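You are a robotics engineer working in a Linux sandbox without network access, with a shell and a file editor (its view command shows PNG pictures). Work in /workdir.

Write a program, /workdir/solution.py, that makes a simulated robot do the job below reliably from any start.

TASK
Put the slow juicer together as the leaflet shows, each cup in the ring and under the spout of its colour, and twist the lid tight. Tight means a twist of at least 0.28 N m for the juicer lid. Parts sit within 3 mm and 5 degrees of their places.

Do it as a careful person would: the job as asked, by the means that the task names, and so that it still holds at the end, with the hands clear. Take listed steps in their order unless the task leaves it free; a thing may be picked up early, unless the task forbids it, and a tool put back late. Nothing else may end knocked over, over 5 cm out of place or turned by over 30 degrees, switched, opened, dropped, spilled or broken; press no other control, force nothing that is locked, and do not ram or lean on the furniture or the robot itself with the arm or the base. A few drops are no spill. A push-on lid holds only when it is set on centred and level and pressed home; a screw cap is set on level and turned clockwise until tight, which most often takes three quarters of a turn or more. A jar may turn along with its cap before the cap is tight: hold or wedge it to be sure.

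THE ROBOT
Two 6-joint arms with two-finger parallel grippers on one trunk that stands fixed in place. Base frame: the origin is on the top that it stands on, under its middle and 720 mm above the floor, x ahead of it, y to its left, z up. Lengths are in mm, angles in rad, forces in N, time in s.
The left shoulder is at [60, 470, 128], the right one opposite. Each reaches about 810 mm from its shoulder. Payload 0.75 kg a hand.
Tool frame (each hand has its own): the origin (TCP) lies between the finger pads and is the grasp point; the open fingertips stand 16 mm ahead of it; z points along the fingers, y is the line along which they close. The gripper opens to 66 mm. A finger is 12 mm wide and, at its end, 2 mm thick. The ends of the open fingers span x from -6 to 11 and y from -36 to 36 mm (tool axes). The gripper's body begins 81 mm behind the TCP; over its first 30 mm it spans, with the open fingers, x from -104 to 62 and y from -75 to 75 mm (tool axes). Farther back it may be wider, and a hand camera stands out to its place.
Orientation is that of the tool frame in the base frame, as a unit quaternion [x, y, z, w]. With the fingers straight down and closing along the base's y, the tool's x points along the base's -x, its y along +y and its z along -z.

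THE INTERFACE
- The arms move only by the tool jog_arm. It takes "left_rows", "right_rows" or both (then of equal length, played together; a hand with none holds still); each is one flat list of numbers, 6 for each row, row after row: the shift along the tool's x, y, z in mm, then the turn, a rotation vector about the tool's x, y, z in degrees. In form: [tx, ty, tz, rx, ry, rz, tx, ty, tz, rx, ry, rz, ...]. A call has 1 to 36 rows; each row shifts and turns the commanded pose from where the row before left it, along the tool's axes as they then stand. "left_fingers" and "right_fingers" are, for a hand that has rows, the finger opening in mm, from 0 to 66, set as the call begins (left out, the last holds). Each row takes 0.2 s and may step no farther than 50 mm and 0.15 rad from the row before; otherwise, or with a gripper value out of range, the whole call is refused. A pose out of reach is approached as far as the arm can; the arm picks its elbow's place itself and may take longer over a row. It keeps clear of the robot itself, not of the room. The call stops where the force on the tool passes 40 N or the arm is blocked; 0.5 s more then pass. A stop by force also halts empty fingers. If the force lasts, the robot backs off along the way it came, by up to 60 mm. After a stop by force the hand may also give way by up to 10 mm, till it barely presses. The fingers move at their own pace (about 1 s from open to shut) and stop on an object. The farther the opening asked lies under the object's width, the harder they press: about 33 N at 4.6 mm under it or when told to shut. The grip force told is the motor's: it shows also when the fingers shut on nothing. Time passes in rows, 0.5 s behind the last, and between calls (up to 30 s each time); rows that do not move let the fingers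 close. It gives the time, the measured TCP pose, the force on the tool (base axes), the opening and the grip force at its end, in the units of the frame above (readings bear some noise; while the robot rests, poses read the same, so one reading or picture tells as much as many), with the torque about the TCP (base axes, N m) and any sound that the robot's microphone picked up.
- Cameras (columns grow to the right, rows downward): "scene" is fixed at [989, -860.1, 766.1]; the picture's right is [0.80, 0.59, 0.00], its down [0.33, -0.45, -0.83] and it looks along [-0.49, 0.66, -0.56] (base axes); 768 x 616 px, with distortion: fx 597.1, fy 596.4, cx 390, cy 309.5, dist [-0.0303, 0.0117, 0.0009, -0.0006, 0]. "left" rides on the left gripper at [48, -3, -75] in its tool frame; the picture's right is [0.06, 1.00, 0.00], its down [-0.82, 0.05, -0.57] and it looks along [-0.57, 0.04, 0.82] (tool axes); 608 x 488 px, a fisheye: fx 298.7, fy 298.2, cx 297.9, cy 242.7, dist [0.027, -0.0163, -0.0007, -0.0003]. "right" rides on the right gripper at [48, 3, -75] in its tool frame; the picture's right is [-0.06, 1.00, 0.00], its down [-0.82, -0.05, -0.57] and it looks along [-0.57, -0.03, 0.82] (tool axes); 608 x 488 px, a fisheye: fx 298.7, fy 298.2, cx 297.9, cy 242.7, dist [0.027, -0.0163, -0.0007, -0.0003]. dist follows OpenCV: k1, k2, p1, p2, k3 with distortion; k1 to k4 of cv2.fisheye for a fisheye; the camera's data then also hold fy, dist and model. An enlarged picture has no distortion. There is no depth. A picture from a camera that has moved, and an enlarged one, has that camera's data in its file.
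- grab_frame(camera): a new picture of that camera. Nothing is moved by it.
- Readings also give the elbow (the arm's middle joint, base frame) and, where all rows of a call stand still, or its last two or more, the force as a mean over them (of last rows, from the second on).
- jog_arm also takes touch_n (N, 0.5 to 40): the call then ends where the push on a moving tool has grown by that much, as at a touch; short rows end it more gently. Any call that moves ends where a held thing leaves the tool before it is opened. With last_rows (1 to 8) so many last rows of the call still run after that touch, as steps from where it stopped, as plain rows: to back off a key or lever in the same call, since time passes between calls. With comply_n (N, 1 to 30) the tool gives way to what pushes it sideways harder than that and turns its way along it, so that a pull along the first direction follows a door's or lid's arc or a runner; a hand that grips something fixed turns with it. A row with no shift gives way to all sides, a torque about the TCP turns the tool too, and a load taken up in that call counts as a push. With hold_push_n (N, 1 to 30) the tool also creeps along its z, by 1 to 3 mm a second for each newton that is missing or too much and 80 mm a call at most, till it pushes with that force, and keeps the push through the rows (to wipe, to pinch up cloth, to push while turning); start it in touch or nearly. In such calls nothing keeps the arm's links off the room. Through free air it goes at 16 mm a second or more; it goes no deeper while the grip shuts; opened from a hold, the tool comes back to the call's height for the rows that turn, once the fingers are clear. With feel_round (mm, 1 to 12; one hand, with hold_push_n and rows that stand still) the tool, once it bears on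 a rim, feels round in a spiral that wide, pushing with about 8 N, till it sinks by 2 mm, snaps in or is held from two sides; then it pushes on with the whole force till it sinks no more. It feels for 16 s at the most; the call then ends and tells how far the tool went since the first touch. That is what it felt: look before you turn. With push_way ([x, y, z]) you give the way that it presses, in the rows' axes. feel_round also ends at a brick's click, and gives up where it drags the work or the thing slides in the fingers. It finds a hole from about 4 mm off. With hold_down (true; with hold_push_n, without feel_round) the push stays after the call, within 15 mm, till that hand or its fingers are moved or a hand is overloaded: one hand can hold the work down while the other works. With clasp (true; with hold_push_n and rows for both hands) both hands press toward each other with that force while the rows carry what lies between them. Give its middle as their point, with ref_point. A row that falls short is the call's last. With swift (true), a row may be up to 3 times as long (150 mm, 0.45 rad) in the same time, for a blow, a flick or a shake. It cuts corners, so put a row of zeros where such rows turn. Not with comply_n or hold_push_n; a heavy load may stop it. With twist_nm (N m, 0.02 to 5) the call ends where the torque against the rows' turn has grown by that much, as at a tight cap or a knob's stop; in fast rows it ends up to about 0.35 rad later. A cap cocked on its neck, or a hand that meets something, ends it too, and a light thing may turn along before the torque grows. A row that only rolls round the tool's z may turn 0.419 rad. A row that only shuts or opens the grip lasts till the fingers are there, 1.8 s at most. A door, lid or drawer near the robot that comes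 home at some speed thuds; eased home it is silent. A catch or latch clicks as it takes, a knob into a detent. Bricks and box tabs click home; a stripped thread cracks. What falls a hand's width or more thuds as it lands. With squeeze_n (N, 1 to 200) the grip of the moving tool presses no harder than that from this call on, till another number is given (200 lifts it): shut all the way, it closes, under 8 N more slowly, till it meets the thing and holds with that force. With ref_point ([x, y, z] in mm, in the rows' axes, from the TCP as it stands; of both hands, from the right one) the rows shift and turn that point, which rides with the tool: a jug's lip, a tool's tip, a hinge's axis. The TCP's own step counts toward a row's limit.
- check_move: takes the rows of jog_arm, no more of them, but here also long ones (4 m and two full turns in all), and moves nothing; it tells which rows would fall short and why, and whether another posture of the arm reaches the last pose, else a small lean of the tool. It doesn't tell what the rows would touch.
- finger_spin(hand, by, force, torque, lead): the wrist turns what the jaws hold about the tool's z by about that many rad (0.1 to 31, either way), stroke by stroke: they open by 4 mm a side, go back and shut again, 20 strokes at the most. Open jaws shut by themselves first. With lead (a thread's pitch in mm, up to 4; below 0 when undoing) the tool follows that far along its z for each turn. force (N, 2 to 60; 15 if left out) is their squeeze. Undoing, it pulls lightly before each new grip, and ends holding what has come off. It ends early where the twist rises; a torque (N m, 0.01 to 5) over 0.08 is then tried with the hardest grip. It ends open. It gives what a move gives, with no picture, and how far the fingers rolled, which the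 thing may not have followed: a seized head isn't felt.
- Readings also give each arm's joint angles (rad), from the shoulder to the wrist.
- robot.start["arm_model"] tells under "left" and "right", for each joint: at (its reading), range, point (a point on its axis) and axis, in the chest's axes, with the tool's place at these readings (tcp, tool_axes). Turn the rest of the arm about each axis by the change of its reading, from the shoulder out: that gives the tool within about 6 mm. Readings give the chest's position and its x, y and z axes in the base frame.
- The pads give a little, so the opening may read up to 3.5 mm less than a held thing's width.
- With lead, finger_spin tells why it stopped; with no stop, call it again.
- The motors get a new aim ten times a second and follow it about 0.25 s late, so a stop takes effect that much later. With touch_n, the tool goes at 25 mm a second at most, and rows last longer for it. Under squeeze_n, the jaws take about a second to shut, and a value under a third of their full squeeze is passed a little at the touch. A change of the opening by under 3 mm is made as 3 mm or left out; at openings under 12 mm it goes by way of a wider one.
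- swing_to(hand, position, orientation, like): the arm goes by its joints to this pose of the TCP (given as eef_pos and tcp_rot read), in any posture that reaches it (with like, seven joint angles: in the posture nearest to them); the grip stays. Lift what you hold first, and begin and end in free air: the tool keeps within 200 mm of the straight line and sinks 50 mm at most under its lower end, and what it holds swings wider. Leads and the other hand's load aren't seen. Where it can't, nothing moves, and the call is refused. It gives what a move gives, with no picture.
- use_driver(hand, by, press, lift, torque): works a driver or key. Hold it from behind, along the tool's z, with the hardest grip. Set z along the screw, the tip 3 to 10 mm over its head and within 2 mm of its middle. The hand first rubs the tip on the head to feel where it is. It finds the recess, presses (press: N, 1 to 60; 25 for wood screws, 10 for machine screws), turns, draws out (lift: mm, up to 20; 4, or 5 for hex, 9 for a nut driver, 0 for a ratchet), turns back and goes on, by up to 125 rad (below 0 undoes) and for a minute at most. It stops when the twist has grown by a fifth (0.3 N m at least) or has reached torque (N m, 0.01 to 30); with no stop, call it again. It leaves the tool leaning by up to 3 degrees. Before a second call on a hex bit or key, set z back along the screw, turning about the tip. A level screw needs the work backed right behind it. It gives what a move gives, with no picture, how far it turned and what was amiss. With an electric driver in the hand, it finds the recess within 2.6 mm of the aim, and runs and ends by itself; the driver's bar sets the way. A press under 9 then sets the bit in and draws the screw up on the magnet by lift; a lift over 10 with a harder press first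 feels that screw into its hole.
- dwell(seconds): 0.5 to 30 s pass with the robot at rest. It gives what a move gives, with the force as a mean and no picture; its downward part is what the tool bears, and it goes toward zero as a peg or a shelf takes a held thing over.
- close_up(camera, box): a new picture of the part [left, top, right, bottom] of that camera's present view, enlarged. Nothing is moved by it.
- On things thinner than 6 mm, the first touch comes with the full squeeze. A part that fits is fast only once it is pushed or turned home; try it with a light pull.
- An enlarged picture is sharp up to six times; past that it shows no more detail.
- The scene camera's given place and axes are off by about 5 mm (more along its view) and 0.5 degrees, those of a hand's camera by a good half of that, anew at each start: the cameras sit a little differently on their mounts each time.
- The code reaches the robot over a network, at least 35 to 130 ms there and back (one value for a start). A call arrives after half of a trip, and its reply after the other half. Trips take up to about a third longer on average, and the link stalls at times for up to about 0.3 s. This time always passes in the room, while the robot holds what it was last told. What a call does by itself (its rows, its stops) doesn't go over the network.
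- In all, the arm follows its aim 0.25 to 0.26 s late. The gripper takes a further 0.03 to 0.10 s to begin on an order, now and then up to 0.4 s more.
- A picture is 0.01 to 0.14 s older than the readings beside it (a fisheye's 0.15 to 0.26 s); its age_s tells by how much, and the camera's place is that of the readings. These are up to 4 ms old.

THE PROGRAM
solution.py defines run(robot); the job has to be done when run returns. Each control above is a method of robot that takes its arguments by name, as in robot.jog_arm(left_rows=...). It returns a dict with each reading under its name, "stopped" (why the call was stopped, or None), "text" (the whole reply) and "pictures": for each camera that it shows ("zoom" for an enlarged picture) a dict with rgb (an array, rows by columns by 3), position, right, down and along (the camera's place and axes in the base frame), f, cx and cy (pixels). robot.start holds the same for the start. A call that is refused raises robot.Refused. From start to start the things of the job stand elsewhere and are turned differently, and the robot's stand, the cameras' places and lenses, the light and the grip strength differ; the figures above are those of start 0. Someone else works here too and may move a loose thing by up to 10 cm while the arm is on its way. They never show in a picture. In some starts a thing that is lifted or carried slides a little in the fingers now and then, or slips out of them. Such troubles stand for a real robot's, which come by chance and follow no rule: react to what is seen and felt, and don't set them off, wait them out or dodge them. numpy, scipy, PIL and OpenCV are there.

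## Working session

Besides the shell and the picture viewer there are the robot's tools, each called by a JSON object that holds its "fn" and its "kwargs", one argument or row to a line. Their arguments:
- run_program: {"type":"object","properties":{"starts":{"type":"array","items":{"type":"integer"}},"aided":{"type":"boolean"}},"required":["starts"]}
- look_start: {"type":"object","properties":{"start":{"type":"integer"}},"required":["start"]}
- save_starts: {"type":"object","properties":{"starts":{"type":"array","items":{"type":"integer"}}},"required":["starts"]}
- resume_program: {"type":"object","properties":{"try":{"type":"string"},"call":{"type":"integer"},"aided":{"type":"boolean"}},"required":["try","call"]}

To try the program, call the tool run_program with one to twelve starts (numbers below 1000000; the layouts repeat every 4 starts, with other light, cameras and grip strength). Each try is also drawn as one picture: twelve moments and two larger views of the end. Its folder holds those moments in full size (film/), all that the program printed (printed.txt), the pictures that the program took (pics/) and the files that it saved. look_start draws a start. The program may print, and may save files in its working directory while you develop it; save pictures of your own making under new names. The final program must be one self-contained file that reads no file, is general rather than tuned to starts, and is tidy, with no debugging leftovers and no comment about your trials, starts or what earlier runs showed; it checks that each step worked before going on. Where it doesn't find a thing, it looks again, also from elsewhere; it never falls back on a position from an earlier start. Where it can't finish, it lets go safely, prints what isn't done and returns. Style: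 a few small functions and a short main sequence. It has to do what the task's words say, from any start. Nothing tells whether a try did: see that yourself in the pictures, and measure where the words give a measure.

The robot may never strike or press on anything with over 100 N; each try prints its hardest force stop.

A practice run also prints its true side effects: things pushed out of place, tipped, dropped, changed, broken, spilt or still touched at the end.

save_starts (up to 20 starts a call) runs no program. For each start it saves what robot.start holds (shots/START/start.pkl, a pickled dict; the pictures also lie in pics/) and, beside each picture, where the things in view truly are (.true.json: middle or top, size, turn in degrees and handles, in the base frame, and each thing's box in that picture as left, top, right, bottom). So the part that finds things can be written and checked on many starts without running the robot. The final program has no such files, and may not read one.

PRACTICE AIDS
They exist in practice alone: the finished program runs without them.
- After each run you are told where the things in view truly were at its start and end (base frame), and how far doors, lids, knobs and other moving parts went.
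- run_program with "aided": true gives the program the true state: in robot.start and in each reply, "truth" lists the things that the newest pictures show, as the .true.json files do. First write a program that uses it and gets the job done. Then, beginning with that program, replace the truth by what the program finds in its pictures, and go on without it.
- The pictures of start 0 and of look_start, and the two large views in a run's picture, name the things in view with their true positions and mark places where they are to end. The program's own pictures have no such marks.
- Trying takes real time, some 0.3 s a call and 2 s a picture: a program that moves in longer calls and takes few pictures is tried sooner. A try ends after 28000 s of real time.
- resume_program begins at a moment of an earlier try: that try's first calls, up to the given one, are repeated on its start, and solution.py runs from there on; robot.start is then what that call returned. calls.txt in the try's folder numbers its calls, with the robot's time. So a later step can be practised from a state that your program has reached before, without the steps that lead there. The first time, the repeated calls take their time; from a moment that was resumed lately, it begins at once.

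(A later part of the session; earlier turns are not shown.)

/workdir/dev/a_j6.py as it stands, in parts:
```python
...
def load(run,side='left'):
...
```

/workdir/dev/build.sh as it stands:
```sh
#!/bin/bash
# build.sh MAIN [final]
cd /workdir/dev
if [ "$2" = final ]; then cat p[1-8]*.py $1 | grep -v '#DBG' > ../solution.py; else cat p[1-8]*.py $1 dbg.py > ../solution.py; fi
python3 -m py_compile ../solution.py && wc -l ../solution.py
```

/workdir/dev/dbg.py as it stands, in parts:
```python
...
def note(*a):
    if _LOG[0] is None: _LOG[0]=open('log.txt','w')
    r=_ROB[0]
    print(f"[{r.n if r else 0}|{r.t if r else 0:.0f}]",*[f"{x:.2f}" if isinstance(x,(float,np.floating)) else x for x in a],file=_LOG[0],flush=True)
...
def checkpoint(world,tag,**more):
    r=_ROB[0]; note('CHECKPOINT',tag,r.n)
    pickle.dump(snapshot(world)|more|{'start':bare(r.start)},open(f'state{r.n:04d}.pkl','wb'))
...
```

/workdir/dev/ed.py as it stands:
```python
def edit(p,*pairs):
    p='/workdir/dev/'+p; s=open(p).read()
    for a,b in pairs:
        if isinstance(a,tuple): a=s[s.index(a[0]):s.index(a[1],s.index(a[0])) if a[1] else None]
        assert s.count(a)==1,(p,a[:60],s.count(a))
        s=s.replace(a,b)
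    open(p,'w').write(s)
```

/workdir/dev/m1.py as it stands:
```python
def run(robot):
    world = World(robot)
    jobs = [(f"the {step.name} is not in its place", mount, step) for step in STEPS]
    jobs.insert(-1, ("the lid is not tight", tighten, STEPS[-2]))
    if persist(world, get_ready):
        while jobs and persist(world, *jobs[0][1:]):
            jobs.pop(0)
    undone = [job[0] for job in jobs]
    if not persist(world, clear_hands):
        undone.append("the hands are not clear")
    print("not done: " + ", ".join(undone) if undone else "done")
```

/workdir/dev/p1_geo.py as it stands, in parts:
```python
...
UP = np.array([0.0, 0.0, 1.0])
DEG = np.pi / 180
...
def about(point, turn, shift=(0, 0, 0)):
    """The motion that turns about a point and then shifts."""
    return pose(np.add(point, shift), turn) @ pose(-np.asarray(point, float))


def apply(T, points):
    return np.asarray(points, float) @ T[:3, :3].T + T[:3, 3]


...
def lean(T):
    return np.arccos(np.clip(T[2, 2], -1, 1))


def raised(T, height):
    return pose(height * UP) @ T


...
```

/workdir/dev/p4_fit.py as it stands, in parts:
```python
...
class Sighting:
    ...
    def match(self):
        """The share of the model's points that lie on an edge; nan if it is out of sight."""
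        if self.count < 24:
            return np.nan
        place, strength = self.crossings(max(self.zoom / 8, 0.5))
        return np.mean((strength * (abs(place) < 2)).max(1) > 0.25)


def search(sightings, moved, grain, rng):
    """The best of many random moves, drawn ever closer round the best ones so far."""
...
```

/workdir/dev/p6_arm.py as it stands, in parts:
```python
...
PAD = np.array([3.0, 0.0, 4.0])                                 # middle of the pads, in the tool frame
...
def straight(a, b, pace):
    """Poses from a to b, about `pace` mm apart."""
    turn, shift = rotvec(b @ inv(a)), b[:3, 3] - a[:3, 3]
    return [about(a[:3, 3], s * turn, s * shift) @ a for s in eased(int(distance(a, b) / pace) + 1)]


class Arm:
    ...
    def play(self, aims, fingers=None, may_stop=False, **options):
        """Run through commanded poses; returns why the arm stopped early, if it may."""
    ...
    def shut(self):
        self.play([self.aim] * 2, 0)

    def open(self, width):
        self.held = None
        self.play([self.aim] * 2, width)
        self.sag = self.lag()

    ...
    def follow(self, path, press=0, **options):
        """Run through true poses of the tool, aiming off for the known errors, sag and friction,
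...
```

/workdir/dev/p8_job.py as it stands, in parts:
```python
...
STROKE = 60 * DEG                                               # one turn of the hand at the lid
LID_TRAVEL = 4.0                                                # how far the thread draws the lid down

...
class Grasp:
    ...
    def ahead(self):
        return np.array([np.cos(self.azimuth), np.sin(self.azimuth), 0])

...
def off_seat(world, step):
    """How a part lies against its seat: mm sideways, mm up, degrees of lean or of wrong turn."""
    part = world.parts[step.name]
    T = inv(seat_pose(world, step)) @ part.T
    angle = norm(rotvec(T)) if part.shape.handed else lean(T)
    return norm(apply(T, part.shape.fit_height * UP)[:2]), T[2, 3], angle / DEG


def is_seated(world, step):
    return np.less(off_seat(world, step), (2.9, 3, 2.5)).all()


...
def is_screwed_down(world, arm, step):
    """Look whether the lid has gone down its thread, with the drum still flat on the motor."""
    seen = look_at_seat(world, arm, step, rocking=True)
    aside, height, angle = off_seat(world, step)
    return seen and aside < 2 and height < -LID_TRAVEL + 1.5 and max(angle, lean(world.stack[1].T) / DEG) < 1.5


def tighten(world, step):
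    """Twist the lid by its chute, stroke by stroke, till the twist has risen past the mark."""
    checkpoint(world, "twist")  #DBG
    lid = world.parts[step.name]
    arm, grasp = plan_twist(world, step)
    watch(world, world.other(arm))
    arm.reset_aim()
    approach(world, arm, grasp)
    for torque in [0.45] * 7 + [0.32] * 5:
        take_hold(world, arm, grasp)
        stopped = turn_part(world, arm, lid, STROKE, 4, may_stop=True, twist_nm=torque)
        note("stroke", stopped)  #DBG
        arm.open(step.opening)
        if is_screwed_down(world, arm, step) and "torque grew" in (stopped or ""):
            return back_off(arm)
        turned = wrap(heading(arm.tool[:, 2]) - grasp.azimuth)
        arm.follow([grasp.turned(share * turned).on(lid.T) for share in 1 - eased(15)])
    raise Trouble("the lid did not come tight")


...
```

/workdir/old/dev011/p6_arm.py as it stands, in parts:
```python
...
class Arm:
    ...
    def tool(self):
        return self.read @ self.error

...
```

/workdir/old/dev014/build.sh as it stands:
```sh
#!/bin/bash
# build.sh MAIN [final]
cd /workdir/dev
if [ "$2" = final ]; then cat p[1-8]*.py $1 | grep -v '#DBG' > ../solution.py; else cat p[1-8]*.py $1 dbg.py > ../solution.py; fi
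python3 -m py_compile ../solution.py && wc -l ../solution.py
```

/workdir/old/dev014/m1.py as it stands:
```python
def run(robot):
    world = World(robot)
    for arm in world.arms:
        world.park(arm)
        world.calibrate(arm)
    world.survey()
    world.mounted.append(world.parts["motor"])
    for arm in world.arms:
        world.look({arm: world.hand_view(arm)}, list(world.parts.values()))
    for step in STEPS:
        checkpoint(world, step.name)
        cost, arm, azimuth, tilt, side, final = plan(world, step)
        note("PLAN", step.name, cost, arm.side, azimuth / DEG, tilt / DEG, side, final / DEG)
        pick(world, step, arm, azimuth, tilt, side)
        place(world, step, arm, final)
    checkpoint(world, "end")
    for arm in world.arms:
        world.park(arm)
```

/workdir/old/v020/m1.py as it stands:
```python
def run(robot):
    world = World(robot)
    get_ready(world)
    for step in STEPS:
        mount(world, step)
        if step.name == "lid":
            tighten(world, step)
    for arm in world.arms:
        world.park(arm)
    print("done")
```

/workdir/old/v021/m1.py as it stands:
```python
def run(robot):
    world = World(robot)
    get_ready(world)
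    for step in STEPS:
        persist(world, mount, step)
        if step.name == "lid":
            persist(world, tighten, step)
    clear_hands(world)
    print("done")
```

```bash
cd /workdir; cat dev/p1_geo.py dev/p2_shape.py dev/p3_parts.py
```

```text
"""Assemble the slow juicer: cups, drum, strainer, auger, lid (twisted tight), pusher.

Lengths are in mm.  A pose is a 4 x 4 matrix; a part's origin is the middle of its foot, z up.
The arms' readings are too rough for the fits, so every grasp and placement is steered by
fitting edge models of the parts to enlarged pictures of the scene camera and the hand cameras.
"""
from dataclasses import dataclass, replace
from itertools import product

import cv2
import numpy as np
from scipy.spatial import ConvexHull
from scipy.spatial.transform import Rotation

UP = np.array([0.0, 0.0, 1.0])
DEG = np.pi / 180


# ---------------------------------------------------------------- poses

def pose(p=(0, 0, 0), turn=(0, 0, 0)):
    T = np.eye(4)
    T[:3, :3] = Rotation.from_rotvec(turn).as_matrix()
    T[:3, 3] = p
    return T


def about(point, turn, shift=(0, 0, 0)):
    """The motion that turns about a point and then shifts."""
    return pose(np.add(point, shift), turn) @ pose(-np.asarray(point, float))


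def apply(T, points):
    return np.asarray(points, float) @ T[:3, :3].T + T[:3, 3]


def inv(T):
    return np.linalg.inv(T)


def norm(v):
    return np.linalg.norm(v, axis=-1)


def unit(v):
    return v / np.maximum(norm(v)[..., None], 1e-9)


def rotvec(T):
    return Rotation.from_matrix(T[:3, :3]).as_rotvec()


def twist(T):
    """A small motion as six numbers: mm and degrees."""
    return np.r_[T[:3, 3], rotvec(T) / DEG]


def motion(numbers):
    return pose(numbers[:3], numbers[3:] * DEG)


def heading(v):
    return np.arctan2(v[1], v[0])


def wrap(angle):
    return (angle + np.pi) % (2 * np.pi) - np.pi


def lean(T):
    return np.arccos(np.clip(T[2, 2], -1, 1))


def raised(T, height):
    return pose(height * UP) @ T


def upright(T):
    return pose(T[:3, 3], heading(T[:, 0]) * UP)


# ---------------------------------------------------------------- shapes

class Shape:
    """Edges to look for (points, tangents, cone sides) and the solids that hide edges.

    `bulk` lists the (radius, height) of cylinders that enclose it, the widest first.  A shape is
    `handed` if its turn about z matters; `orange` and `grey` are spots of those colours, and `veil`
    is what hides or pales colours.  The edge that has to fit into the part below lies at `fit_height`.
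    A shape that can fall over then leans by `lies` degrees."""

    def __init__(self, *bulk, handed=False, fit_height=0, lies=None):
        self.bulk, self.handed, self.fit_height, self.lies = bulk, handed, fit_height, lies
        self.radius, self.height = (bulk[0][0], bulk[-1][1]) if bulk else (0, 0)
        self.points, self.tangents = np.zeros((0, 3)), np.zeros((0, 3))
        self.sides, self.cones, self.hulls = [], [], []
        self.orange, self.grey, self.veil = np.zeros((0, 3)), np.zeros((0, 3)), self

    def path(self, corners, spacing=3.0):
        corners = np.asarray(corners, float)
        run = np.r_[0, np.cumsum(norm(np.diff(corners, axis=0)))]
        count = max(int(run[-1] / spacing), 1)
        at = (np.arange(count) + 0.5) * run[-1] / count
        leg = np.searchsorted(run, at) - 1
        along = unit(corners[leg + 1] - corners[leg])
        self.points = np.r_[self.points, corners[leg] + along * (at - run[leg])[:, None]]
        self.tangents = np.r_[self.tangents, along]
        return self

    def circles(self, *circles, x=0.0, span=(0, 360)):
        for r, z in circles:
            self.path(ring(r, z, x, 200, span), np.clip(r / 8, 1.5, 4))
        return self

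    def walls(self, *profile):
        """Turned surfaces whose outline is an edge."""
        self.sides += [(*a, *b) for a, b in zip(profile, profile[1:])]
        return self

    def solid(self, *profile):
        """Turned surfaces that can't be seen through."""
        self.cones += [(*a, *b) for a, b in zip(profile, profile[1:])]
        return self

    def block(self, corners):
        self.hulls.append(ConvexHull(corners).equations)
        return self

    def edges(self, eye):
        """Edge points and their tangents, as seen from a point in the shape's frame."""
        points, tangents = [self.points], [self.tangents]
        for r0, z0, r1, z1 in self.sides:
            cos = (r0 + (r1 - r0) / (z1 - z0) * (eye[2] - z0)) / max(norm(eye[:2]), 1e-6)
            if abs(cos) >= 1:
                continue
            count = max(int(abs(z1 - z0) / 2.5), 1)
            share = (np.arange(count)[:, None] + 0.5) / count
            for a in heading(eye) + np.array([1, -1]) * np.arccos(cos):
                low = np.array([r0 * np.cos(a), r0 * np.sin(a), z0])
                high = np.array([r1 * np.cos(a), r1 * np.sin(a), z1])
                points.append(low + share * (high - low))
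                tangents.append(np.tile(unit(high - low), (count, 1)))
        return np.concatenate(points), np.concatenate(tangents)

    def hides(self, points, eye):
        """Which of the points lie behind the shape's solids (all in the shape's frame)."""
        far = norm(eye - points)
        ray = unit(eye - points)
        hidden = np.zeros(len(points), bool)
        with np.errstate(divide="ignore", invalid="ignore"):
            for r0, z0, r1, z1 in self.cones:
                if z0 == z1:
                    t = (z0 - points[:, 2]) / ray[:, 2]
                    r = norm(points[:, :2] + t[:, None] * ray[:, :2])
                    hidden |= (t > 1) & (t < far) & ((r - r0) * (r - r1) < 0)
                    continue
                slope = (r1 - r0) / (z1 - z0)
                r, grow = r0 + slope * (points[:, 2] - z0), slope * ray[:, 2]
                a = (ray[:, :2] ** 2).sum(1) - grow ** 2
                b = (ray[:, :2] * points[:, :2]).sum(1) - r * grow
                root = np.sqrt(b * b - a * ((points[:, :2] ** 2).sum(1) - r * r))
                for t in ((-b - root) / a, (-b + root) / a):
                    z = points[:, 2] + t * ray[:, 2]
                    hidden |= (t > 1) & (t < far) & ((z - z0) * (z - z1) < 0)
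            for faces in self.hulls:
                rate = ray @ faces[:, :3].T + 1e-12
                t = -(points @ faces[:, :3].T + faces[:, 3]) / rate
                enter = np.where(rate < 0, t, 1).max(1)
                leave = np.where(rate > 0, t, np.inf).min(1)
                hidden |= np.maximum(enter, 1) < np.minimum(leave, far)
        return hidden


class Body:
    """A shape at the pose T; `home` is where it last stood on the table."""

    def __init__(self, shape, T=None, name=""):
        self.shape, self.T, self.home, self.name = shape, T, T, name

    def foot(self):
        """The height of what it rests on."""
        return apply(self.T, self.shape.points)[:, 2].min() - self.shape.points[:, 2].min()


def box(x, y, z):
    return np.array([(a, b, c) for a in x for b in y for c in z], float)


def ring(r, z, x=0.0, count=24, span=(0, 360)):
    a = np.linspace(*span, count) * DEG
    return np.c_[x + r * np.cos(a), r * np.sin(a), z + 0 * a]


RING_X = 108.0          # the orange ring and spout lie along -x, the grey ones along +x
BOARD_Z = 8.0


def cup_shape(colour):
    shape = (Shape((29, 95), lies=88).circles((24.6, 0), (29, 95), (26.9, 95)).walls((25.6, 1), (29, 95))
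             .solid((0, 0), (24.6, 0), (25.5, 1), (28.9, 95)))
    setattr(shape, colour, np.r_[ring(26.5, 25), ring(27.5, 50), ring(28.5, 75), ring(26, 85)])
    return shape


def drum_shape():
    shape = (Shape((62, 85), handed=True)
             .circles((60.5, 0), (61.9, 85), (58.9, 85), (14.8, 14), (10.4, 14), (16.2, 4.4))
             .walls((61.9, 3), (61.9, 85)).solid((16, 4), (16, 11), (14.6, 14), (10.4, 14)))
    for way in (1, -1):
        shape.block(box((62 * way, 103 * way), (-9.6, 9.6), (4, 18)))
        shape.path(box([103 * way], (-7.4, 7.4), (6.2, 15.8))[[0, 1, 3, 2, 0]], 2)
        for _, y, z in box([0], (-9.8, 9.8), (4, 18)):
            shape.path(box((62 * way, 103 * way), [y], [z]), 2)
    shape.grey = box(range(68, 100, 5), (-4, 4), [19])
    shape.orange, shape.veil = shape.grey * [-1, 1, 1], Shape().solid((62, 0), (62, 85))
    return shape


def strainer_shape():
    return (Shape((58, 75), fit_height=66, lies=65)
            .circles((58, 75), (51, 75), (58, 66), (51, 66), (29.6, 0), (30, 8)).walls((30.5, 9), (52.3, 66))
            .solid((17, 0), (29.6, 0), (30, 8), (52.2, 66), (58, 66), (58, 75), (51, 75), (51, 66)))


def auger_shape():
    return (Shape((41, 63), (9, 85), lies=70).circles((8.8, 84.3), (9, 63), (36.3, 59.9), (21, 0))
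            .walls((9, 63), (9, 84)).walls((21, 0), (36.3, 59.9))
            .solid((0, 0), (21, 0), (36.3, 59.9), (9, 63), (9, 84.5), (0, 84.5)))


def lid_shape():
    return (Shape((66.5, 31), (25, 85))
            .circles((66.4, 0.2), (66.4, 12.2), (24.5, 84.9), (20.6, 84.9), (24.5, 30.2))
            .walls((24.5, 31), (24.5, 84)).walls((66.4, 0.5), (66.4, 12))
            .solid((66.3, 0.2), (66.3, 12.2)))


def pusher_shape():
    return (Shape((27, 58), (16, 84), lies=82)
            .circles((19.4, 0.7), (27, 53.6), (26.8, 57.6), (15.5, 83.3), (15.9, 73.1))
            .walls((19.6, 2), (19.6, 53)).walls((11, 60), (11, 72)).walls((16, 74), (16, 82))
            .solid((0, 0), (19.4, 0.7), (19.5, 53.6), (27, 53.6), (26.8, 57.6), (11, 58), (11, 73.1),
                   (15.9, 73.1), (15.5, 83.3), (0, 83.3)))


def motor_shape():
    shape = (Shape((69, 134), (8, 173), handed=True).circles((66.1, 11.2), (68.5, 111.8), (67.8, 124.1))
             .walls((66.2, 12), (68.4, 111)).walls((6.8, 126), (6.8, 168))
             .solid((66, 11.2), (68.3, 111.8), (67.7, 124), (0, 124)))
    for span in ((11.5, 168.5), (191.5, 348.5)):
        shape.circles((63.35, 133.7), (67.75, 133.7), span=span)
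    for x in (-RING_X, RING_X):
        shape.circles((31.1, 17.1), (27.5, 17.1), x=x)
    corner = ring(50, 11.3, 92, 7, (0, 90)) + [0, 19, 0]
    half = np.r_[corner, corner[::-1] * [-1, 1, 1]]
    shape.path(np.r_[half, half * [-1, -1, 1], half[:1]], 5)
    shape.orange, shape.grey = ring(29.3, 17, -RING_X), ring(29.3, 17, RING_X)
    return shape


def finger_edges(width):
    """The fingers' outline as their own camera sees it (tool frame)."""
    shape, y = Shape(), width / 2
    for side in ([1, 1, 1], [1, -1, 1]):
        shape.path(np.array([(9.1, y - 0.25, 16), (-0.5, y - 0.25, 16), (-19.4, y + 4.8, -40)]) * side, 1.2)
        shape.path(np.array([(9.1, y + 1.4, 16), (17.2, y + 16.7, -22)]) * side, 1.2)
    return shape


def gripper_blocks(width):
    """Corners of convex blocks that make up a gripper (tool frame); the fingers come first."""
    y = width / 2
    finger = np.r_[box((-2, 10), (y, y + 2), [16]), box((-15, 18), (y + 2, y + 18), [-22]),
                   box((-26, 24), (y + 4, y + 38), [-48]), box((-30, 28), (y + 4, y + 42), [-81])]
    return [finger, finger * [1, -1, 1], box((-30, 35), (-75, 75), (-111, -81)),
            box((-104, -30), (-25, 25), (-125, -81)), box((35, 62), (-20, 20), (-111, -90)),
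            box((-35, 35), (-40, 40), (-230, -111))]


SHAPES = {"motor": motor_shape(), "strainer": strainer_shape(), "lid": lid_shape(),
          "drum": drum_shape(), "juice cup": cup_shape("orange"), "pulp cup": cup_shape("grey"),
          "pusher": pusher_shape(), "auger": auger_shape()}
```

```bash
cd /workdir; cat dev/p4_fit.py dev/p5_find.py; cat dev/dbg.py dev/resume.py dev/summ.sh dev/seg.sh dev/ed.py
```

```text
# ---------------------------------------------------------------- pictures and model fitting

class View:
    """A picture with its camera's lens and pose (x right, y down, z along)."""

    def __init__(self, picture):
        self.T = np.eye(4)
        axes = np.column_stack([picture[k] for k in ("right", "down", "along")])
        self.T[:3, :3] = Rotation.from_matrix(axes).as_matrix()
        self.T[:3, 3] = picture["position"]
        self.focal = np.array([picture["f"], picture.get("fy", picture["f"])])
        self.middle = np.array([picture["cx"], picture["cy"]])
        self.model, self.dist = picture.get("model"), picture.get("dist")
        self.rgb = np.asarray(picture["rgb"])
        self.size = np.array(self.rgb.shape[1::-1])
        self.tone = np.log(self.rgb.astype(np.float32) + 40)      # brings out dark edges
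        self.blurs, self.maps = {}, {}

    def project(self, points):
        p = (np.asarray(points, float) - self.T[:3, 3]) @ self.T[:3, :3]
        if self.model == "fisheye":
            off = np.arctan2(norm(p[..., :2]), p[..., 2])
            bent = np.minimum(off, 1.5) ** 2
            flat = unit(p[..., :2]) * (off * np.polyval([*self.dist[::-1], 1], bent))[..., None]
            return self.middle + self.focal * flat
        flat = p[..., :2] / np.maximum(p[..., 2:], 1e-3)
        if self.dist is not None:
            k1, k2, p1, p2, k3 = self.dist
            x, y = flat[..., 0], flat[..., 1]
            rr = np.minimum(x * x + y * y, 2)
            skew = np.stack([2 * p1 * x * y + p2 * (rr + 2 * x * x),
                             p1 * (rr + 2 * y * y) + 2 * p2 * x * y], -1)
            flat = flat * np.polyval([k3, k2, k1, 1], rr)[..., None] + skew
        return self.middle + self.focal * flat

    def shows(self, pixels, margin=4):
        inside = ((pixels > margin) & (pixels < self.size - 1 - margin)).all(-1)
        if self.model == "fisheye":
            inside &= norm((pixels - self.middle) / self.focal) < 1.08
        return inside

    def sample(self, pixels, blur):
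        """Blurred tones at an array (a, b, 2) of pixels."""
        level = 2 ** (round(2 * np.log2(blur)) / 2)
        if level not in self.blurs:
            self.blurs[level] = cv2.GaussianBlur(self.tone, (0, 0), level)
        return cv2.remap(self.blurs[level], pixels.astype(np.float32), None, cv2.INTER_LINEAR,
                         borderMode=cv2.BORDER_REPLICATE)

    def edge_strength(self, pixels, normals, grain):
        """How clear an edge with these normals lies within `grain` pixels of the pixels."""
        scale = 2 ** (round(2 * np.log2(max(grain, 1))) / 2)
        if scale not in self.maps:
            small = cv2.resize(self.tone, None, None, 1 / scale, 1 / scale, cv2.INTER_AREA)
            du, dv = (cv2.Sobel(cv2.GaussianBlur(small, (0, 0), 0.7), -1, *order) / 6
                      for order in ((1, 0), (0, 1)))
            rises = [norm(du * np.cos(a) + dv * np.sin(a)) for a in np.arange(8, dtype="f") * np.pi / 8]
            maps = [np.maximum(rise - rises[k - 4], 0) for k, rise in enumerate(rises)]
            maps = [m / (m + 0.08) for m in maps]
            maps = [(m + cv2.dilate(m, np.ones((3, 3)))) / 2 - cv2.GaussianBlur(m, (0, 0), 4) for m in maps]
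            self.maps[scale] = np.pad(maps, ((0, 0), (1, 1), (1, 1)))
        maps = self.maps[scale]
        way = np.rint(heading(normals.T) * 8 / np.pi).astype(int) % 8
        cells = np.clip((pixels + 0.5) / scale + 1, 0, np.array(maps.shape[:0:-1]) - 1).astype(int)
        return maps[way, cells[..., 1], cells[..., 0]]


def visible_edges(view, body, others):
    """The body's edge points that the view shows: places, pixels and normals in the picture."""
    eye = view.T[:3, 3]
    points, tangents = body.shape.edges(apply(inv(body.T), eye))
    points, tangents = apply(body.T, points), tangents @ body.T[:3, :3].T
    keep = view.shows(view.project(points))
    for other in others:
        if keep.any():
            back = inv(other.T)
            keep[keep] = ~other.shape.hides(apply(back, points[keep]), apply(back, eye))
    points, tangents = points[keep], tangents[keep]
    pixels = view.project(points)
    along = unit(view.project(points + 0.1 * tangents) - pixels)
    return points, pixels, along[:, ::-1] * [1, -1]


class Freedom:
    """Views and bodies that may move as one: by `shift` mm, and by `turn` degrees about a pivot."""

    def __init__(self, members, pivot, shift, turn):
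        self.members, self.pivot = members, np.array(pivot, float)
        self.spread = np.r_[np.ones(3) * shift, np.ones(3) * turn * DEG]
        self.moved = np.zeros(6)

    def flow(self, view, body, points, lens):
        """How the body's points move in the picture, for each of the six ways to move."""
        sign = (body in self.members) - (view in self.members)
        turning = np.cross((points - self.pivot)[:, None], lens)
        return sign * np.concatenate([lens, turning], 2) * self.spread

    def move(self, amount):
        step = amount * self.spread
        for member in self.members:
            member.T = about(self.pivot, step[3:], step[:3]) @ member.T
        self.pivot, self.moved = self.pivot + step[:3], self.moved + amount


class Sighting:
    """A body's edges in a view; `zoom` is in pixels per mm, `flow` in pixels per freedom."""

    def __init__(self, view, body, others, freedoms):
        self.view, self.body = view, body
        points, self.pixels, self.normals = visible_edges(view, body, others)
        lens = np.stack([(view.project(points + 0.1 * axis) - self.pixels) / 0.1 for axis in np.eye(3)], 2)
        self.count = len(points)
        self.zoom = np.median(norm(lens)) if self.count else 0
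        self.flow = np.concatenate([lens[..., :0]] + [f.flow(view, body, points, lens) for f in freedoms], 2)

    def crossings(self, step):
        """Place (in steps) and strength of the picture's edges across each of the model's points."""
        ticks = np.arange(-9, 10)
        across = self.pixels[:, None] + self.normals[:, None] * step * ticks[:, None]
        along = (self.normals[:, ::-1] * [1, -1])[:, None] * max(step, 1.5)
        tone = sum(self.view.sample(across + k * along, max(0.7 * step, 0.7)) for k in (-1, 0, 1)) / 3
        rise = norm(tone[:, 2:] - tone[:, :-2]) * max(1, 1 / step)
        rise /= rise + 0.08
        low, mid, high = rise[:, :-2], rise[:, 1:-1], rise[:, 2:]
        top = (mid > low) & (mid >= high) & (mid > 0.2)
        return ticks[2:-2] + top * 0.5 * (high - low) / np.maximum(2 * mid - low - high, 1e-6), top * mid

    def match(self):
        """The share of the model's points that lie on an edge; nan if it is out of sight."""
        if self.count < 24:
            return np.nan
        place, strength = self.crossings(max(self.zoom / 8, 0.5))
        return np.mean((strength * (abs(place) < 2)).max(1) > 0.25)


def search(sightings, moved, grain, rng):
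    """The best of many random moves, drawn ever closer round the best ones so far."""
    picks = [rng.permutation(s.count)[:int(5 * s.count ** 0.5)] for s in sightings]
    flow = np.concatenate([s.flow[pick] / s.zoom / grain for s, pick in zip(sightings, picks)])
    cover = np.linalg.inv(np.eye(len(moved)) + np.einsum("nia,nib->ab", flow, flow) / len(flow) / 150)
    best = 0 * moved
    for draws in (3000, 1000, 700, 700, 700):
        tries = best + rng.standard_normal((draws, len(best))) @ np.linalg.cholesky(cover).T
        tries[0] = best
        score = sum(s.view.edge_strength(s.pixels[pick] + np.tensordot(tries, s.flow[pick], (1, 2)),
                                         s.normals[pick], grain * s.zoom).sum(1)
                    for s, pick in zip(sightings, picks))
        elite = tries[np.argsort(0.002 * ((tries + moved) ** 2).sum(1) - score / len(flow))[:25]]
        best = elite[0]
        cover = 0.6 * (elite - best).T @ (elite - best) / len(elite) + 0.1 * cover
    return best


def settle(sightings, moved, grain):
    """Least squares on the edges near the model's, in a window that narrows."""
    steps = [max(grain * s.zoom, 0.5) for s in sightings]
    place, strength = map(np.concatenate, zip(*(s.crossings(step) for s, step in zip(sightings, steps))))
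    slopes = np.concatenate([np.einsum("ni,nia->na", s.normals, s.flow) / step
                             for s, step in zip(sightings, steps)])
    amount = 0 * moved
    for width in (2, 2, 1.5, 1.5, 1.2, 1.2):
        miss = place - (slopes @ amount)[:, None]
        share = strength ** 2 * np.exp(-0.5 * (miss / width) ** 2)
        share /= (share.sum(1, keepdims=True) + 0.1) * (3 * width) ** 2
        matrix = np.eye(len(amount)) + slopes.T @ (slopes * share.sum(1, keepdims=True))
        amount = amount + np.linalg.solve(matrix, slopes.T @ (share * miss).sum(1) - moved - amount)
    return amount


def grade(views, bodies, others):
    """Each body's match in each view, and one score for them all."""
    sightings = [Sighting(view, body, bodies + others, []) for view in views for body in bodies]
    match = np.array([s.match() for s in sightings])
    score = np.nan_to_num(match - 0.4) @ np.sqrt([s.count for s in sightings])
    return match.reshape(len(views), -1), score


def fit(views, bodies, others, freedoms, reach, tries=1):
    """Move the freedoms till the bodies' edges lie on the pictures', from up to `reach` mm off.

    `others` only hide edges.  Returns the grade of the fit."""
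    def move(method, *details):
        sightings = [Sighting(view, body, bodies + others, freedoms) for view in views for body in bodies]
        sightings = [s for s in sightings if s.count > 2 and s.flow.any()]
        if sightings:
            amount = method(sightings, np.concatenate([f.moved for f in freedoms]), *details)
            for freedom, part in zip(freedoms, amount.reshape(-1, 6)):
                freedom.move(part)

    movers = freedoms + [member for f in freedoms for member in f.members]
    start, results = [dict(vars(thing)) for thing in movers], []
    for seed in range(tries):
        for thing, state in zip(movers, start):
            vars(thing).update(state)
        for grain in reach / 16 / 2 ** np.arange(6):
            if grain > 0.3:
                move(search, grain, np.random.default_rng(seed))
            if grain > 0.15:
                move(settle, 0.8 * grain)
        for _ in range(2):
            move(settle, 0.125)
        results.append((*grade(views, bodies, others), [dict(vars(thing)) for thing in movers]))
    match, score, states = max(results, key=lambda result: result[1])
    for thing, state in zip(movers, states):
        vars(thing).update(state)
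    return match, score


# ---------------------------------------------------------------- searching a picture for a part

def edge_maps(view, blur):
    """Edge strength across each of 8 directions, less what all directions have in common."""
    tone = cv2.GaussianBlur(np.log(view.rgb.astype(np.float32) + 40), (0, 0), blur)
    du, dv = (cv2.Sobel(tone, -1, *order) * blur / 4 for order in ((1, 0), (0, 1)))
    rises = [norm(du * np.cos(a) + dv * np.sin(a)) for a in np.arange(8, dtype="f") * np.pi / 8]
    maps = [np.maximum(rise - rises[k - 4], 0) for k, rise in enumerate(rises)]
    maps = [m / (m + 0.08) for m in maps]
    return np.array([cv2.dilate(m, np.ones((2 * round(blur) + 1,) * 2)) -
                     cv2.GaussianBlur(m, (0, 0), 6 * blur) for m in maps])


def lookup(view, table, points, *lead):
    """The entries of a picture-shaped table at the points' pixels; 0 outside the picture."""
    pixels = view.project(points)
    u, v = np.moveaxis(np.clip(np.rint(pixels), 0, view.size - 1).astype(int), -1, 0)
    return table[(*lead, v, u)] * view.shows(pixels, 1)


def colour_score(view, body, others=()):
    """How well the body's orange and grey spots agree with the picture, from -1 to 1."""
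    red, blue = view.rgb[..., 0].astype(float), view.rgb[..., 2].astype(float)
    warmth = np.clip(((red - blue) / (red + blue + 20) - 0.22) * 5, -1, 1)
    spots = apply(body.T, np.r_[body.shape.orange, body.shape.grey])
    signs = np.r_[np.ones(len(body.shape.orange)), -np.ones(len(body.shape.grey))]
    for other in [body, *others]:
        back = inv(other.T)
        signs *= ~other.shape.veil.hides(apply(back, spots), apply(back, view.T[:3, 3]))
    return lookup(view, warmth, spots) @ signs / max(abs(signs).sum(), 6)


def both_ways(T):
    return T, T @ pose(turn=np.pi * UP)


def scores(view, maps, body, shifts):
    """How well the body's edges match the picture when it is shifted by each of the shifts."""
    points, _, normals = visible_edges(view, body, [body])
    if len(points) < 20:
        return np.zeros(len(shifts))
    some = slice(None, None, len(points) // 150 + 1)
    bins = np.rint(np.arctan2(normals[some, 1], normals[some, 0]) * 8 / np.pi).astype(int) % 8
    return lookup(view, maps, points[some] + shifts[:, None], bins).mean(1)


def candidates(view, name, area, z, tilt, count):
    """The likeliest poses of a part that rests at height z in ((x0, x1), (y0, y1)), leaning by `tilt`."""
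    shape = SHAPES[name]
    rest = Body(shape, pose(turn=(0, tilt, 0)) @ pose(-shape.height / 2 * UP))
    pixel = norm(np.r_[np.mean(area, axis=1), z] - view.T[:3, 3]) / view.focal[0]
    maps = edge_maps(view, max(0.7, 1.1 / pixel))

    def turned(place, step):
        return [pose(place, yaw * UP) @ rest.T for yaw in np.arange(0, 360, step) * DEG]

    tile = box(np.arange(-39, 40, 3), np.arange(-39, 40, 3), [0])
    fine = box(np.arange(-3, 4, 1.5), np.arange(-3, 4, 1.5), [0])
    centres = box(*(np.arange(low + 39, high + 40, 81) for low, high in area), [z - rest.foot()])
    places = (centres[:, None] + tile).reshape(-1, 3)
    rough = np.ravel([np.max([scores(view, maps, Body(shape, T), tile)
                              for T in turned(centre, 10 if tilt else 360)], 0) for centre in centres])
    found = []
    for _ in range(3 * count):
        place = places[rough.argmax()]
        rough[norm(places - place) < 12] = -1
        poses = turned(place, 5 if tilt or shape.handed else 360)
        score = np.array([scores(view, maps, Body(shape, T), fine) for T in poses])
        way, shift = np.unravel_index(score.argmax(), score.shape)
        T = pose(fine[shift]) @ poses[way]
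        found.append((score.max() + 0.1 * max(colour_score(view, Body(shape, W)) for W in both_ways(T)), T))
    return [T for _, T in sorted(found, key=lambda option: -option[0])[:count]]




# ---- development only
import pickle, time, os, traceback
np.set_printoptions(precision=1,suppress=True,linewidth=220)
_LOOKS=[]; _LOG=[None]; _REC=[]; _ROB=[None]
def note(*a):
    if _LOG[0] is None: _LOG[0]=open('log.txt','w')
    r=_ROB[0]
    print(f"[{r.n if r else 0}|{r.t if r else 0:.0f}]",*[f"{x:.2f}" if isinstance(x,(float,np.floating)) else x for x in a],file=_LOG[0],flush=True)
def show(world,views,bodies,others,match,rides,freedoms,good,score):
    r=_ROB[0]; ims=[]
    for v in views.values():
        im=cv2.cvtColor(v.rgb,cv2.COLOR_RGB2BGR); k=512/im.shape[0]; im=cv2.resize(im,None,fx=k,fy=k,interpolation=cv2.INTER_AREA)[:512]
        for i,b in enumerate(bodies):
            for p in (visible_edges(v,b,list(bodies)+list(others))[1]+.5)*k-.5: cv2.circle(im,(int(p[0]*16),int(p[1]*16)),14,(255,0,255) if i==0 else (0,255,0),-1,cv2.LINE_AA,4)
        ims.append(im)
    cv2.putText(ims[0],str(r.n),(5,25),0,0.9,(0,255,255),2)
    name=f'look{r.n:04d}'
    while os.path.exists(name+'.jpg'): name+='b'
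    cv2.imwrite(name+'.jpg',np.hstack(ims),[1,88])
    b=bodies[0]; t=r.truth.get(b.name); m=r.truth.get('motor')
    pc=lambda x:'--' if np.isnan(x) else f'{x*99:.0f}'
    note(' look' if good else ' BADLOOK',b.name,f'{score:.1f}','|'.join((a.side[0] if a else 's')+':'+pc(row[0])+'/'+','.join(pc(x) for x in row[1:] if not np.isnan(x)) for a,row in zip(views,match)),
         *[np.round([norm((f.moved*f.spread)[:3]),norm((f.moved*f.spread)[3:])/DEG],1) for f in [*rides,*freedoms]],
         *(['est',np.r_[apply(b.T,[0,0,b.shape.height/2])[:2]-world.parts['motor'].T[:2,3],b.T[2,3],lean(b.T)/DEG],'TRUE',np.r_[np.subtract(t['centre'][:2],m['centre'][:2]),t['foot_top_z'][0],t.get('tilt',0)]] if t and m and 'motor' in world.parts else []))
def snapshot(world):
    return dict(parts={n:p.T for n,p in world.parts.items()},homes={n:p.home for n,p in world.parts.items()},stack=[p.name for p in world.stack],scene=world.scene.T,
            arms=[{k:v for k,v in vars(a).items() if k not in('robot','held','grasp')}|{'held':a.held and a.held.name,'grasp':a.grasp and vars(a.grasp)|{'step':a.grasp.step.name}} for a in world.arms])
def checkpoint(world,tag,**more):
    r=_ROB[0]; note('CHECKPOINT',tag,r.n)
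    pickle.dump(snapshot(world)|more|{'start':bare(r.start)},open(f'state{r.n:04d}.pkl','wb'))
_look=World.look
def look(world,views,bodies,loose=(),**kw):
    r=_ROB[0]; keys=list(views.values())
    _LOOKS.append(snapshot(world)|dict(n=r.n,kw={'key':2*('enough' in kw and bool(loose))+99*(not loose)},bodies=[b.name for b in bodies],loose=[([keys.index(m) if m in keys else m.name for m in g[0]],*g[1:]) for g in loose],
        views={a and a.side:dict(T=v.T,focal=v.focal,middle=v.middle,model=v.model,dist=v.dist,n=v.n) for a,v in views.items()},truth=dict(r.truth)))
    return _look(world,views,bodies,loose,**kw)
World.look=look
_view=World.view
def view(world,*a):
    v=_view(world,*a); v.n=_ROB[0].n; return v
World.view=view
def restore(robot,blob):
    import base64,zlib
    start,st=pickle.loads(zlib.decompress(base64.b64decode(blob)))
    for p in start['pictures'].values(): p['rgb']=np.zeros(p['rgb'],np.uint8)
    robot.start=start; robot.n=st['n']; world=World(robot)
    world.parts={n:Body(SHAPES[n],T,n) for n,T in st['parts'].items()}; world.stack=[world.parts[n] for n in st['stack']]; world.scene.T=st['scene']
    for a,d in zip(world.arms,st['arms']): 
        vars(a).update(d); a.held=world.parts.get(d['held']); a.grasp=mkgrasp(d.get('grasp'))
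        if 'sag' not in d: a.sag=a.lag()
    for n,T in st.get('homes',{}).items(): world.parts[n].home=T
    return world,st
def mkgrasp(g): return g and Grasp(**g|{'step':[s for s in STEPS if s.name==g['step']][0]})
class Spy:
    def __init__(s,r): s.r=r; s.start=r.start; s.Refused=r.Refused; s.n=0; s.t=0; s.truth={}; s.keep('start',{},r.start)
    def keep(s,k,a,o):
        s.t=o.get('time_s',s.t)
        for t in o.get('truth') or []: s.truth[t['name'].replace('juicer ','')]=t
        _REC.append((k,a,{x:({c:{y:z for y,z in p.items() if y!='rgb'} for c,p in v.items()} if x=='pictures' else v) for x,v in o.items()}))
    def __getattr__(s,k):
        def f(**a):
            o=getattr(s.r,k)(**a); s.n+=1; s.keep(k,a,o)
            if o.get('stopped'): note('STOPPED',o['stopped'])
            extra=[l for l in o['text'].split('\n') if l and not l.startswith(('left_','right_','chest','time_s','left joints','right joints','taken','truth','stops so far')) and 'times; it has' not in l and l!=o.get('stopped')]
            if extra: note('TEXT',str(extra)[:400])
            return o
        return f
_run=run
def run(robot):
    _ROB[0]=Spy(robot)
    try: _run(_ROB[0])
    except Exception as e: note('EXC',traceback.format_exc()); print('EXC',repr(e)[:150])
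    finally: pickle.dump(_REC,open('rec.pkl','wb')); pickle.dump(_LOOKS,open('looks.pkl','wb')); note('cpu',time.process_time())
def bare(o): return {x:({c:{y:z for y,z in p.items() if y!='rgb'} for c,p in v.items()} if x=='pictures' else v) for x,v in o.items()}
"""resume.py RUN N MAIN: build solution.py that restores state N of that run and calls go(world, st) from MAIN."""
import sys,pickle,zlib,base64,glob,os,py_compile
run,n,main=sys.argv[1],int(sys.argv[2]),sys.argv[3]
d='/workdir/runs/'+run
st=pickle.load(open(f'{d}/state{n:04d}.pkl','rb')); st['n']=n
s=run.split('start')[1].split('_')[0]
rec=pickle.load(open(d+'/rec.pkl','rb'))
start=st.get('start') or rec[0][2]
import numpy as np
start=dict(start); start.pop('truth',None); start['pictures']={c:dict(p,rgb={'scene':(616,768,3)}.get(c,(488,608,3))) for c,p in start['pictures'].items()}
blob=base64.b64encode(zlib.compress(pickle.dumps((start,st)))).decode()
src=''.join(open(f).read() for f in sorted(glob.glob('/workdir/dev/p[1-9]_*.py')))+open('/workdir/dev/'+main).read()
src+=f'\nBLOB={blob!r}\ndef run(robot):\n    go(*restore(robot,BLOB))\n'+open('/workdir/dev/dbg.py').read()
open('/workdir/solution.py','w').write(src); py_compile.compile('/workdir/solution.py',doraise=True); print('built',len(src))
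#!/bin/bash
# short summary of runs with prefix
for d in /workdir/runs/$1_start*; do echo "== $(basename $d) $(tail -1 $d/log.txt) badlooks $(grep -c BADLOOK $d/log.txt) linedup $(grep -c 'lined up' $d/log.txt) strokes $(grep -c '\] stroke' $d/log.txt) mingap $(grep -o 'gap [-0-9.]*' $d/log.txt | cut -d' ' -f2 | sort -n | head -1)"; grep 'TROUBLE\|TEXT\|STOPPED\|Error\|Trouble:\|Refused:' $d/log.txt | grep -v 'torque grew' | cut -c1-${2:-200} | head -${3:-8}; done
#!/bin/bash
# seg.sh RUN FROM TO : compact log between call numbers
awk -F'[][|]' -v a=$2 -v b=$3 '$2>=a && $2<=b' /workdir/runs/$1/log.txt | grep -v "${4:-steer}\|arrived\|travel" | sed 's/  */ /g; s/\[ /[/g; s/|[0-9]*\] /] /' | awk '/lower/{printf "%s ",$3; l=1; next} l{print ""; l=0} {print}' | cut -c1-${5:-190}
def edit(p,*pairs):
    p='/workdir/dev/'+p; s=open(p).read()
    for a,b in pairs:
        if isinstance(a,tuple): a=s[s.index(a[0]):s.index(a[1],s.index(a[0])) if a[1] else None]
        assert s.count(a)==1,(p,a[:60],s.count(a))
        s=s.replace(a,b)
    open(p,'w').write(s)
```

```bash
cd /workdir; cat > dev/a_stroke.py <<'E'
import pickle,sys,glob,re,numpy as np
for run in sys.argv[1:]:
  for d in sorted(glob.glob(f'/workdir/runs/{run}_start*')):
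    try: rec=pickle.load(open(d+'/rec.pkl','rb'))
    except Exception as e: continue
    log=open(d+'/log.txt').read().split('\n')
    print('==',d.split('/')[-1])
    for n,(k,a,o) in enumerate(rec):
        if 'twist_nm' in a:
            side='left' if 'left_rows' in a else 'right'
            prev=rec[n-1][2]
            off=next((l for l in log if 'OFF' in l and int(re.match(r'\[(\d+)',l)[1])>n),'')
            st=o.get('stopped') or ''
            row=re.search(r'row (\d+)',st)
            print(n,a['twist_nm'],'tq0 %.2f'%prev[side+'_ft_torque'][2],'tq1 %.2f'%o[side+'_ft_torque'][2],'w %.1f'%o[side+'_width'],'row',row and row[1],st[:0],off.split('OFF')[-1][4:60])
E
python3 dev/a_stroke.py 021 022
```

```text
== 021_start11
== 021_start12
== 021_start2
557 0.45 tq0 0.07 tq1 0.10 w 47.7 row None   [ 0.1 -3.4  0.1] [ 0.1 -0. ]
572 0.45 tq0 -0.05 tq1 -0.38 w 46.7 row 19   [ 0.1 -4.9  0. ] [ 0.1 -0.1]
== 021_start21
731 0.45 tq0 0.06 tq1 0.13 w 47.1 row None   [ 0.1 -3.7  0. ] [-0.1  0. ]
744 0.45 tq0 0.07 tq1 -0.16 w 47.1 row 21   [ 0.2 -4.9  0. ] [-0.1  0.2]
== 021_start22
== 021_start7
574 0.45 tq0 -0.03 tq1 0.12 w 47.4 row None   [ 0.2 -0.7  0. ] [0.1 0.1]
588 0.45 tq0 0.03 tq1 -0.05 w 47.2 row 18   [ 0.1 -4.8  0. ] [ 0.  -0.1]
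== 022_start11
381 0.45 tq0 0.05 tq1 0.12 w 47.3 row None   [ 0.5 -3.1  0. ] [0.4 0.3]
398 0.45 tq0 -0.06 tq1 -0.10 w 47.1 row 18   [ 0.4 -4.8  0.1] [ 0.4 -0.2]
== 022_start12
399 0.45 tq0 0.00 tq1 0.15 w 47.5 row None   [ 1.  -3.3  0.1] [-1.  -0.1]
416 0.45 tq0 -0.07 tq1 -0.17 w 47.3 row 19   [ 0.1 -4.8  0.1] [ 0.1 -0. ]
== 022_start22
519 0.45 tq0 -0.11 tq1 0.11 w 47.9 row None   [ 2.3 -3.5  0. ] [-2.3  0. ]
536 0.45 tq0 -0.15 tq1 0.63 w 44.9 row None   [ 2.6 -4.9  0. ] [-2.6 -0.3]
558 0.45 tq0 0.00 tq1 -0.02 w 47.9 row 4   [ 2.5 -4.8  0. ] [-2.5  0.2]
580 0.45 tq0 0.14 tq1 -0.26 w 47.6 row 4   [ 2.5 -4.8  0.1] [-2.5  0. ]
600 0.45 tq0 -0.11 tq1 -0.18 w 47.6 row 3   [ 2.5 -4.8  0.1] [-2.5  0.2]
619 0.45 tq0 0.09 tq1 -0.15 w 47.6 row 3   [ 2.5 -4.8  0.1] [-2.5  0.2]
637 0.45 tq0 -0.13 tq1 -0.10 w 47.6 row 3   [ 2.5 -4.8  0.1] [-2.5  0.4]
659 0.32 tq0 0.00 tq1 -0.24 w 47.3 row 3   [ 2.4 -4.8  0.1] [-2.4  0. ]
679 0.32 tq0 0.03 tq1 -0.26 w 47.6 row 3   [ 2.6 -4.8  0.1] [-2.6  0. ]
698 0.32 tq0 -0.09 tq1 -0.21 w 47.6 row 3   [ 2.5 -4.8  0.1] [-2.5  0.2]
716 0.32 tq0 0.37 tq1 0.58 w 42.8 row None   [ 1.9 -5.   0. ] [-1.9 -0.4]
737 0.32 tq0 0.14 tq1 0.53 w 42.5 row None   [ 2.2 -5.   0. ] [-2.2 -0. ]
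775 0.45 tq0 0.04 tq1 -0.21 w 47.6 row 4   [ 2.3 -4.9  0.1] [-2.2 -0.2]
795 0.45 tq0 -0.16 tq1 -0.12 w 47.3 row 3   [ 2.4 -4.9  0.1] [-2.4 -0.2]
815 0.45 tq0 0.30 tq1 0.50 w 42.5 row None   [ 1.4 -5.1  0. ] [-1.4  0.2]
832 0.45 tq0 -0.13 tq1 0.60 w 42.5 row None   [ 2.5 -4.9  0. ] [-2.4 -0.7]
856 0.45 tq0 0.23 tq1 0.54 w 42.5 row None   [ 2.2 -5.   0. ] [-2.1  0.4]
873 0.45 tq0 -0.03 tq1 -0.24 w 47.9 row 4   [ 2.  -5.   0.1] [-1.8  0.9]
== 022_start23
366 0.45 tq0 0.10 tq1 0.09 w 48.0 row None   [ 0.4 -3.3  0. ] [0.2 0.3]
380 0.45 tq0 0.04 tq1 -0.23 w 47.2 row 19   [ 0.2 -4.9  0.1] [ 0.2 -0.1]
== 022_start24
398 0.45 tq0 0.05 tq1 0.12 w 47.2 row None   [ 0.1 -3.6  0.1] [-0.1  0. ]
415 0.45 tq0 0.03 tq1 -0.14 w 47.2 row 24   [ 0.  -4.8  0.1] [-0. -0.]
== 022_start25
420 0.45 tq0 0.06 tq1 0.13 w 47.7 row None   [ 1.2 -3.5  0. ] [-1.1 -0.5]
430 0.45 tq0 0.07 tq1 -0.15 w 47.7 row 19   [ 0.1 -4.9  0. ] [0.1 0. ]
```

```bash
cd /workdir; mkdir -p old/v022; cp dev/p*.py dev/m1.py dev/dbg.py old/v022/; python3 - <<'E'
exec(open('dev/ed.py').read())
edit('p8_job.py',
 ("""(2.9, 3, 2.5)).all()""","""(4, 3, 2.5)).all()"""),
 ("""    aside, height, angle = off_seat(world, step)
    return seen and aside < 2 and height < -LID_TRAVEL + 1.5 and max(angle, lean(world.stack[1].T) / DEG) < 1.5
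""","""    aside, height, angle = off_seat(world, step)
    return seen and aside < 4 and height < -LID_TRAVEL + 1.5 and max(angle, lean(world.stack[1].T) / DEG) < 1.5
"""),
 ("""    for torque in [0.45] * 7 + [0.32] * 5:""","""    for torque in [TWIST] * 7 + [0.7 * TWIST] * 5:"""),
 ("""        note("stroke", stopped)  #DBG
        arm.open(step.opening)
        if is_screwed_down(world, arm, step) and "torque grew" in (stopped or ""):
""","""        note("stroke", stopped, arm.torque[2])  #DBG
        resisted = "torque grew" in stopped if stopped else arm.torque[2] > TWIST
        arm.open(step.opening)
        if is_screwed_down(world, arm, step) and resisted:
"""),
 ("""LID_TRAVEL = 4.0 ""","""TWIST = 0.45                                                    # N m: 0.28, and the joints' friction
LID_TRAVEL = 4.0 """))
E
ls dev/x*.py; cat dev/xmain.py 2>/dev/null | head -30; ls runs | tail -12; grep CHECKPOINT runs/022_start23/log.txt | tr '\n' ' '; grep PLAN runs/022_start23/log.txt
```

```text
dev/x1.py
dev/x2.py
dev/x3.py
dev/x4.py
dev/x5.py
dev/x6.py
dev/x7.py
021_start11
021_start12
021_start2
021_start21
021_start22
021_start7
022_start11
022_start12
022_start22
022_start23
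022_start24
022_start25
[18|6] CHECKPOINT juice cup 18 [49|60] CHECKPOINT lined up juice cup 49 [65|74] CHECKPOINT pulp cup 65 [92|104] CHECKPOINT lined up pulp cup 92 [103|114] CHECKPOINT drum 103 [134|157] CHECKPOINT lined up drum 134 [153|176] CHECKPOINT strainer 153 [188|222] CHECKPOINT lined up strainer 188 [201|234] CHECKPOINT auger 201 [236|282] CHECKPOINT lined up auger 236 [278|330] CHECKPOINT lid 278 [319|405] CHECKPOINT lined up lid 319 [337|433] CHECKPOINT twist 337 [385|502] CHECKPOINT pusher 385 [420|557] CHECKPOINT lined up pusher 420 [19|6] PLAN juice cup 0.39 right 7.56 69.49 30.00 1
[66|74] PLAN pulp cup 0.36 left -21.98 -75.22 30.00 1
[104|114] PLAN drum 0.66 right 41.24 39.15 42.00 -1
[154|176] PLAN strainer 1.08 left -67.89 -82.15 62.00 -1
[202|234] PLAN auger 0.75 right 52.14 77.45 55.00 1
[279|330] PLAN lid 0.92 left -67.14 -72.30 70.00 1
[386|502] PLAN pusher 1.17 left -88.62 -72.32 80.00 1
```

```bash
cd /workdir; cat > dev/x8.py <<'E'
_pick=pick; _dropped=set()
def pick(world, arm, grasp):
    _pick(world, arm, grasp)
    name=grasp.step.name
    if name in ('juice cup','strainer','auger','pusher') and name not in _dropped:
        _dropped.add(name)
        axis=np.cross(UP,grasp.ahead())
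        ang={'juice cup':45,'strainer':55,'auger':55,'pusher':55}[name]*DEG
        keep=arm.tool.copy()
        goal=about(apply(arm.tool,PAD),ang*axis,(0,0,-30 if name!='strainer' else -10))@arm.tool
        arm.follow(straight(arm.tool,goal,6))
        held=arm.held
        arm.play([arm.aim]*5,66)
        arm.follow(straight(arm.tool,raised(keep,60),10))
        arm.shut()
        note('DROPPED',name,arm.width)
        checkpoint(world,'dropped')
E
cat dev/m1.py >> dev/x8.py; dev/build.sh x8.py
```

```text
1645 ../solution.py
```

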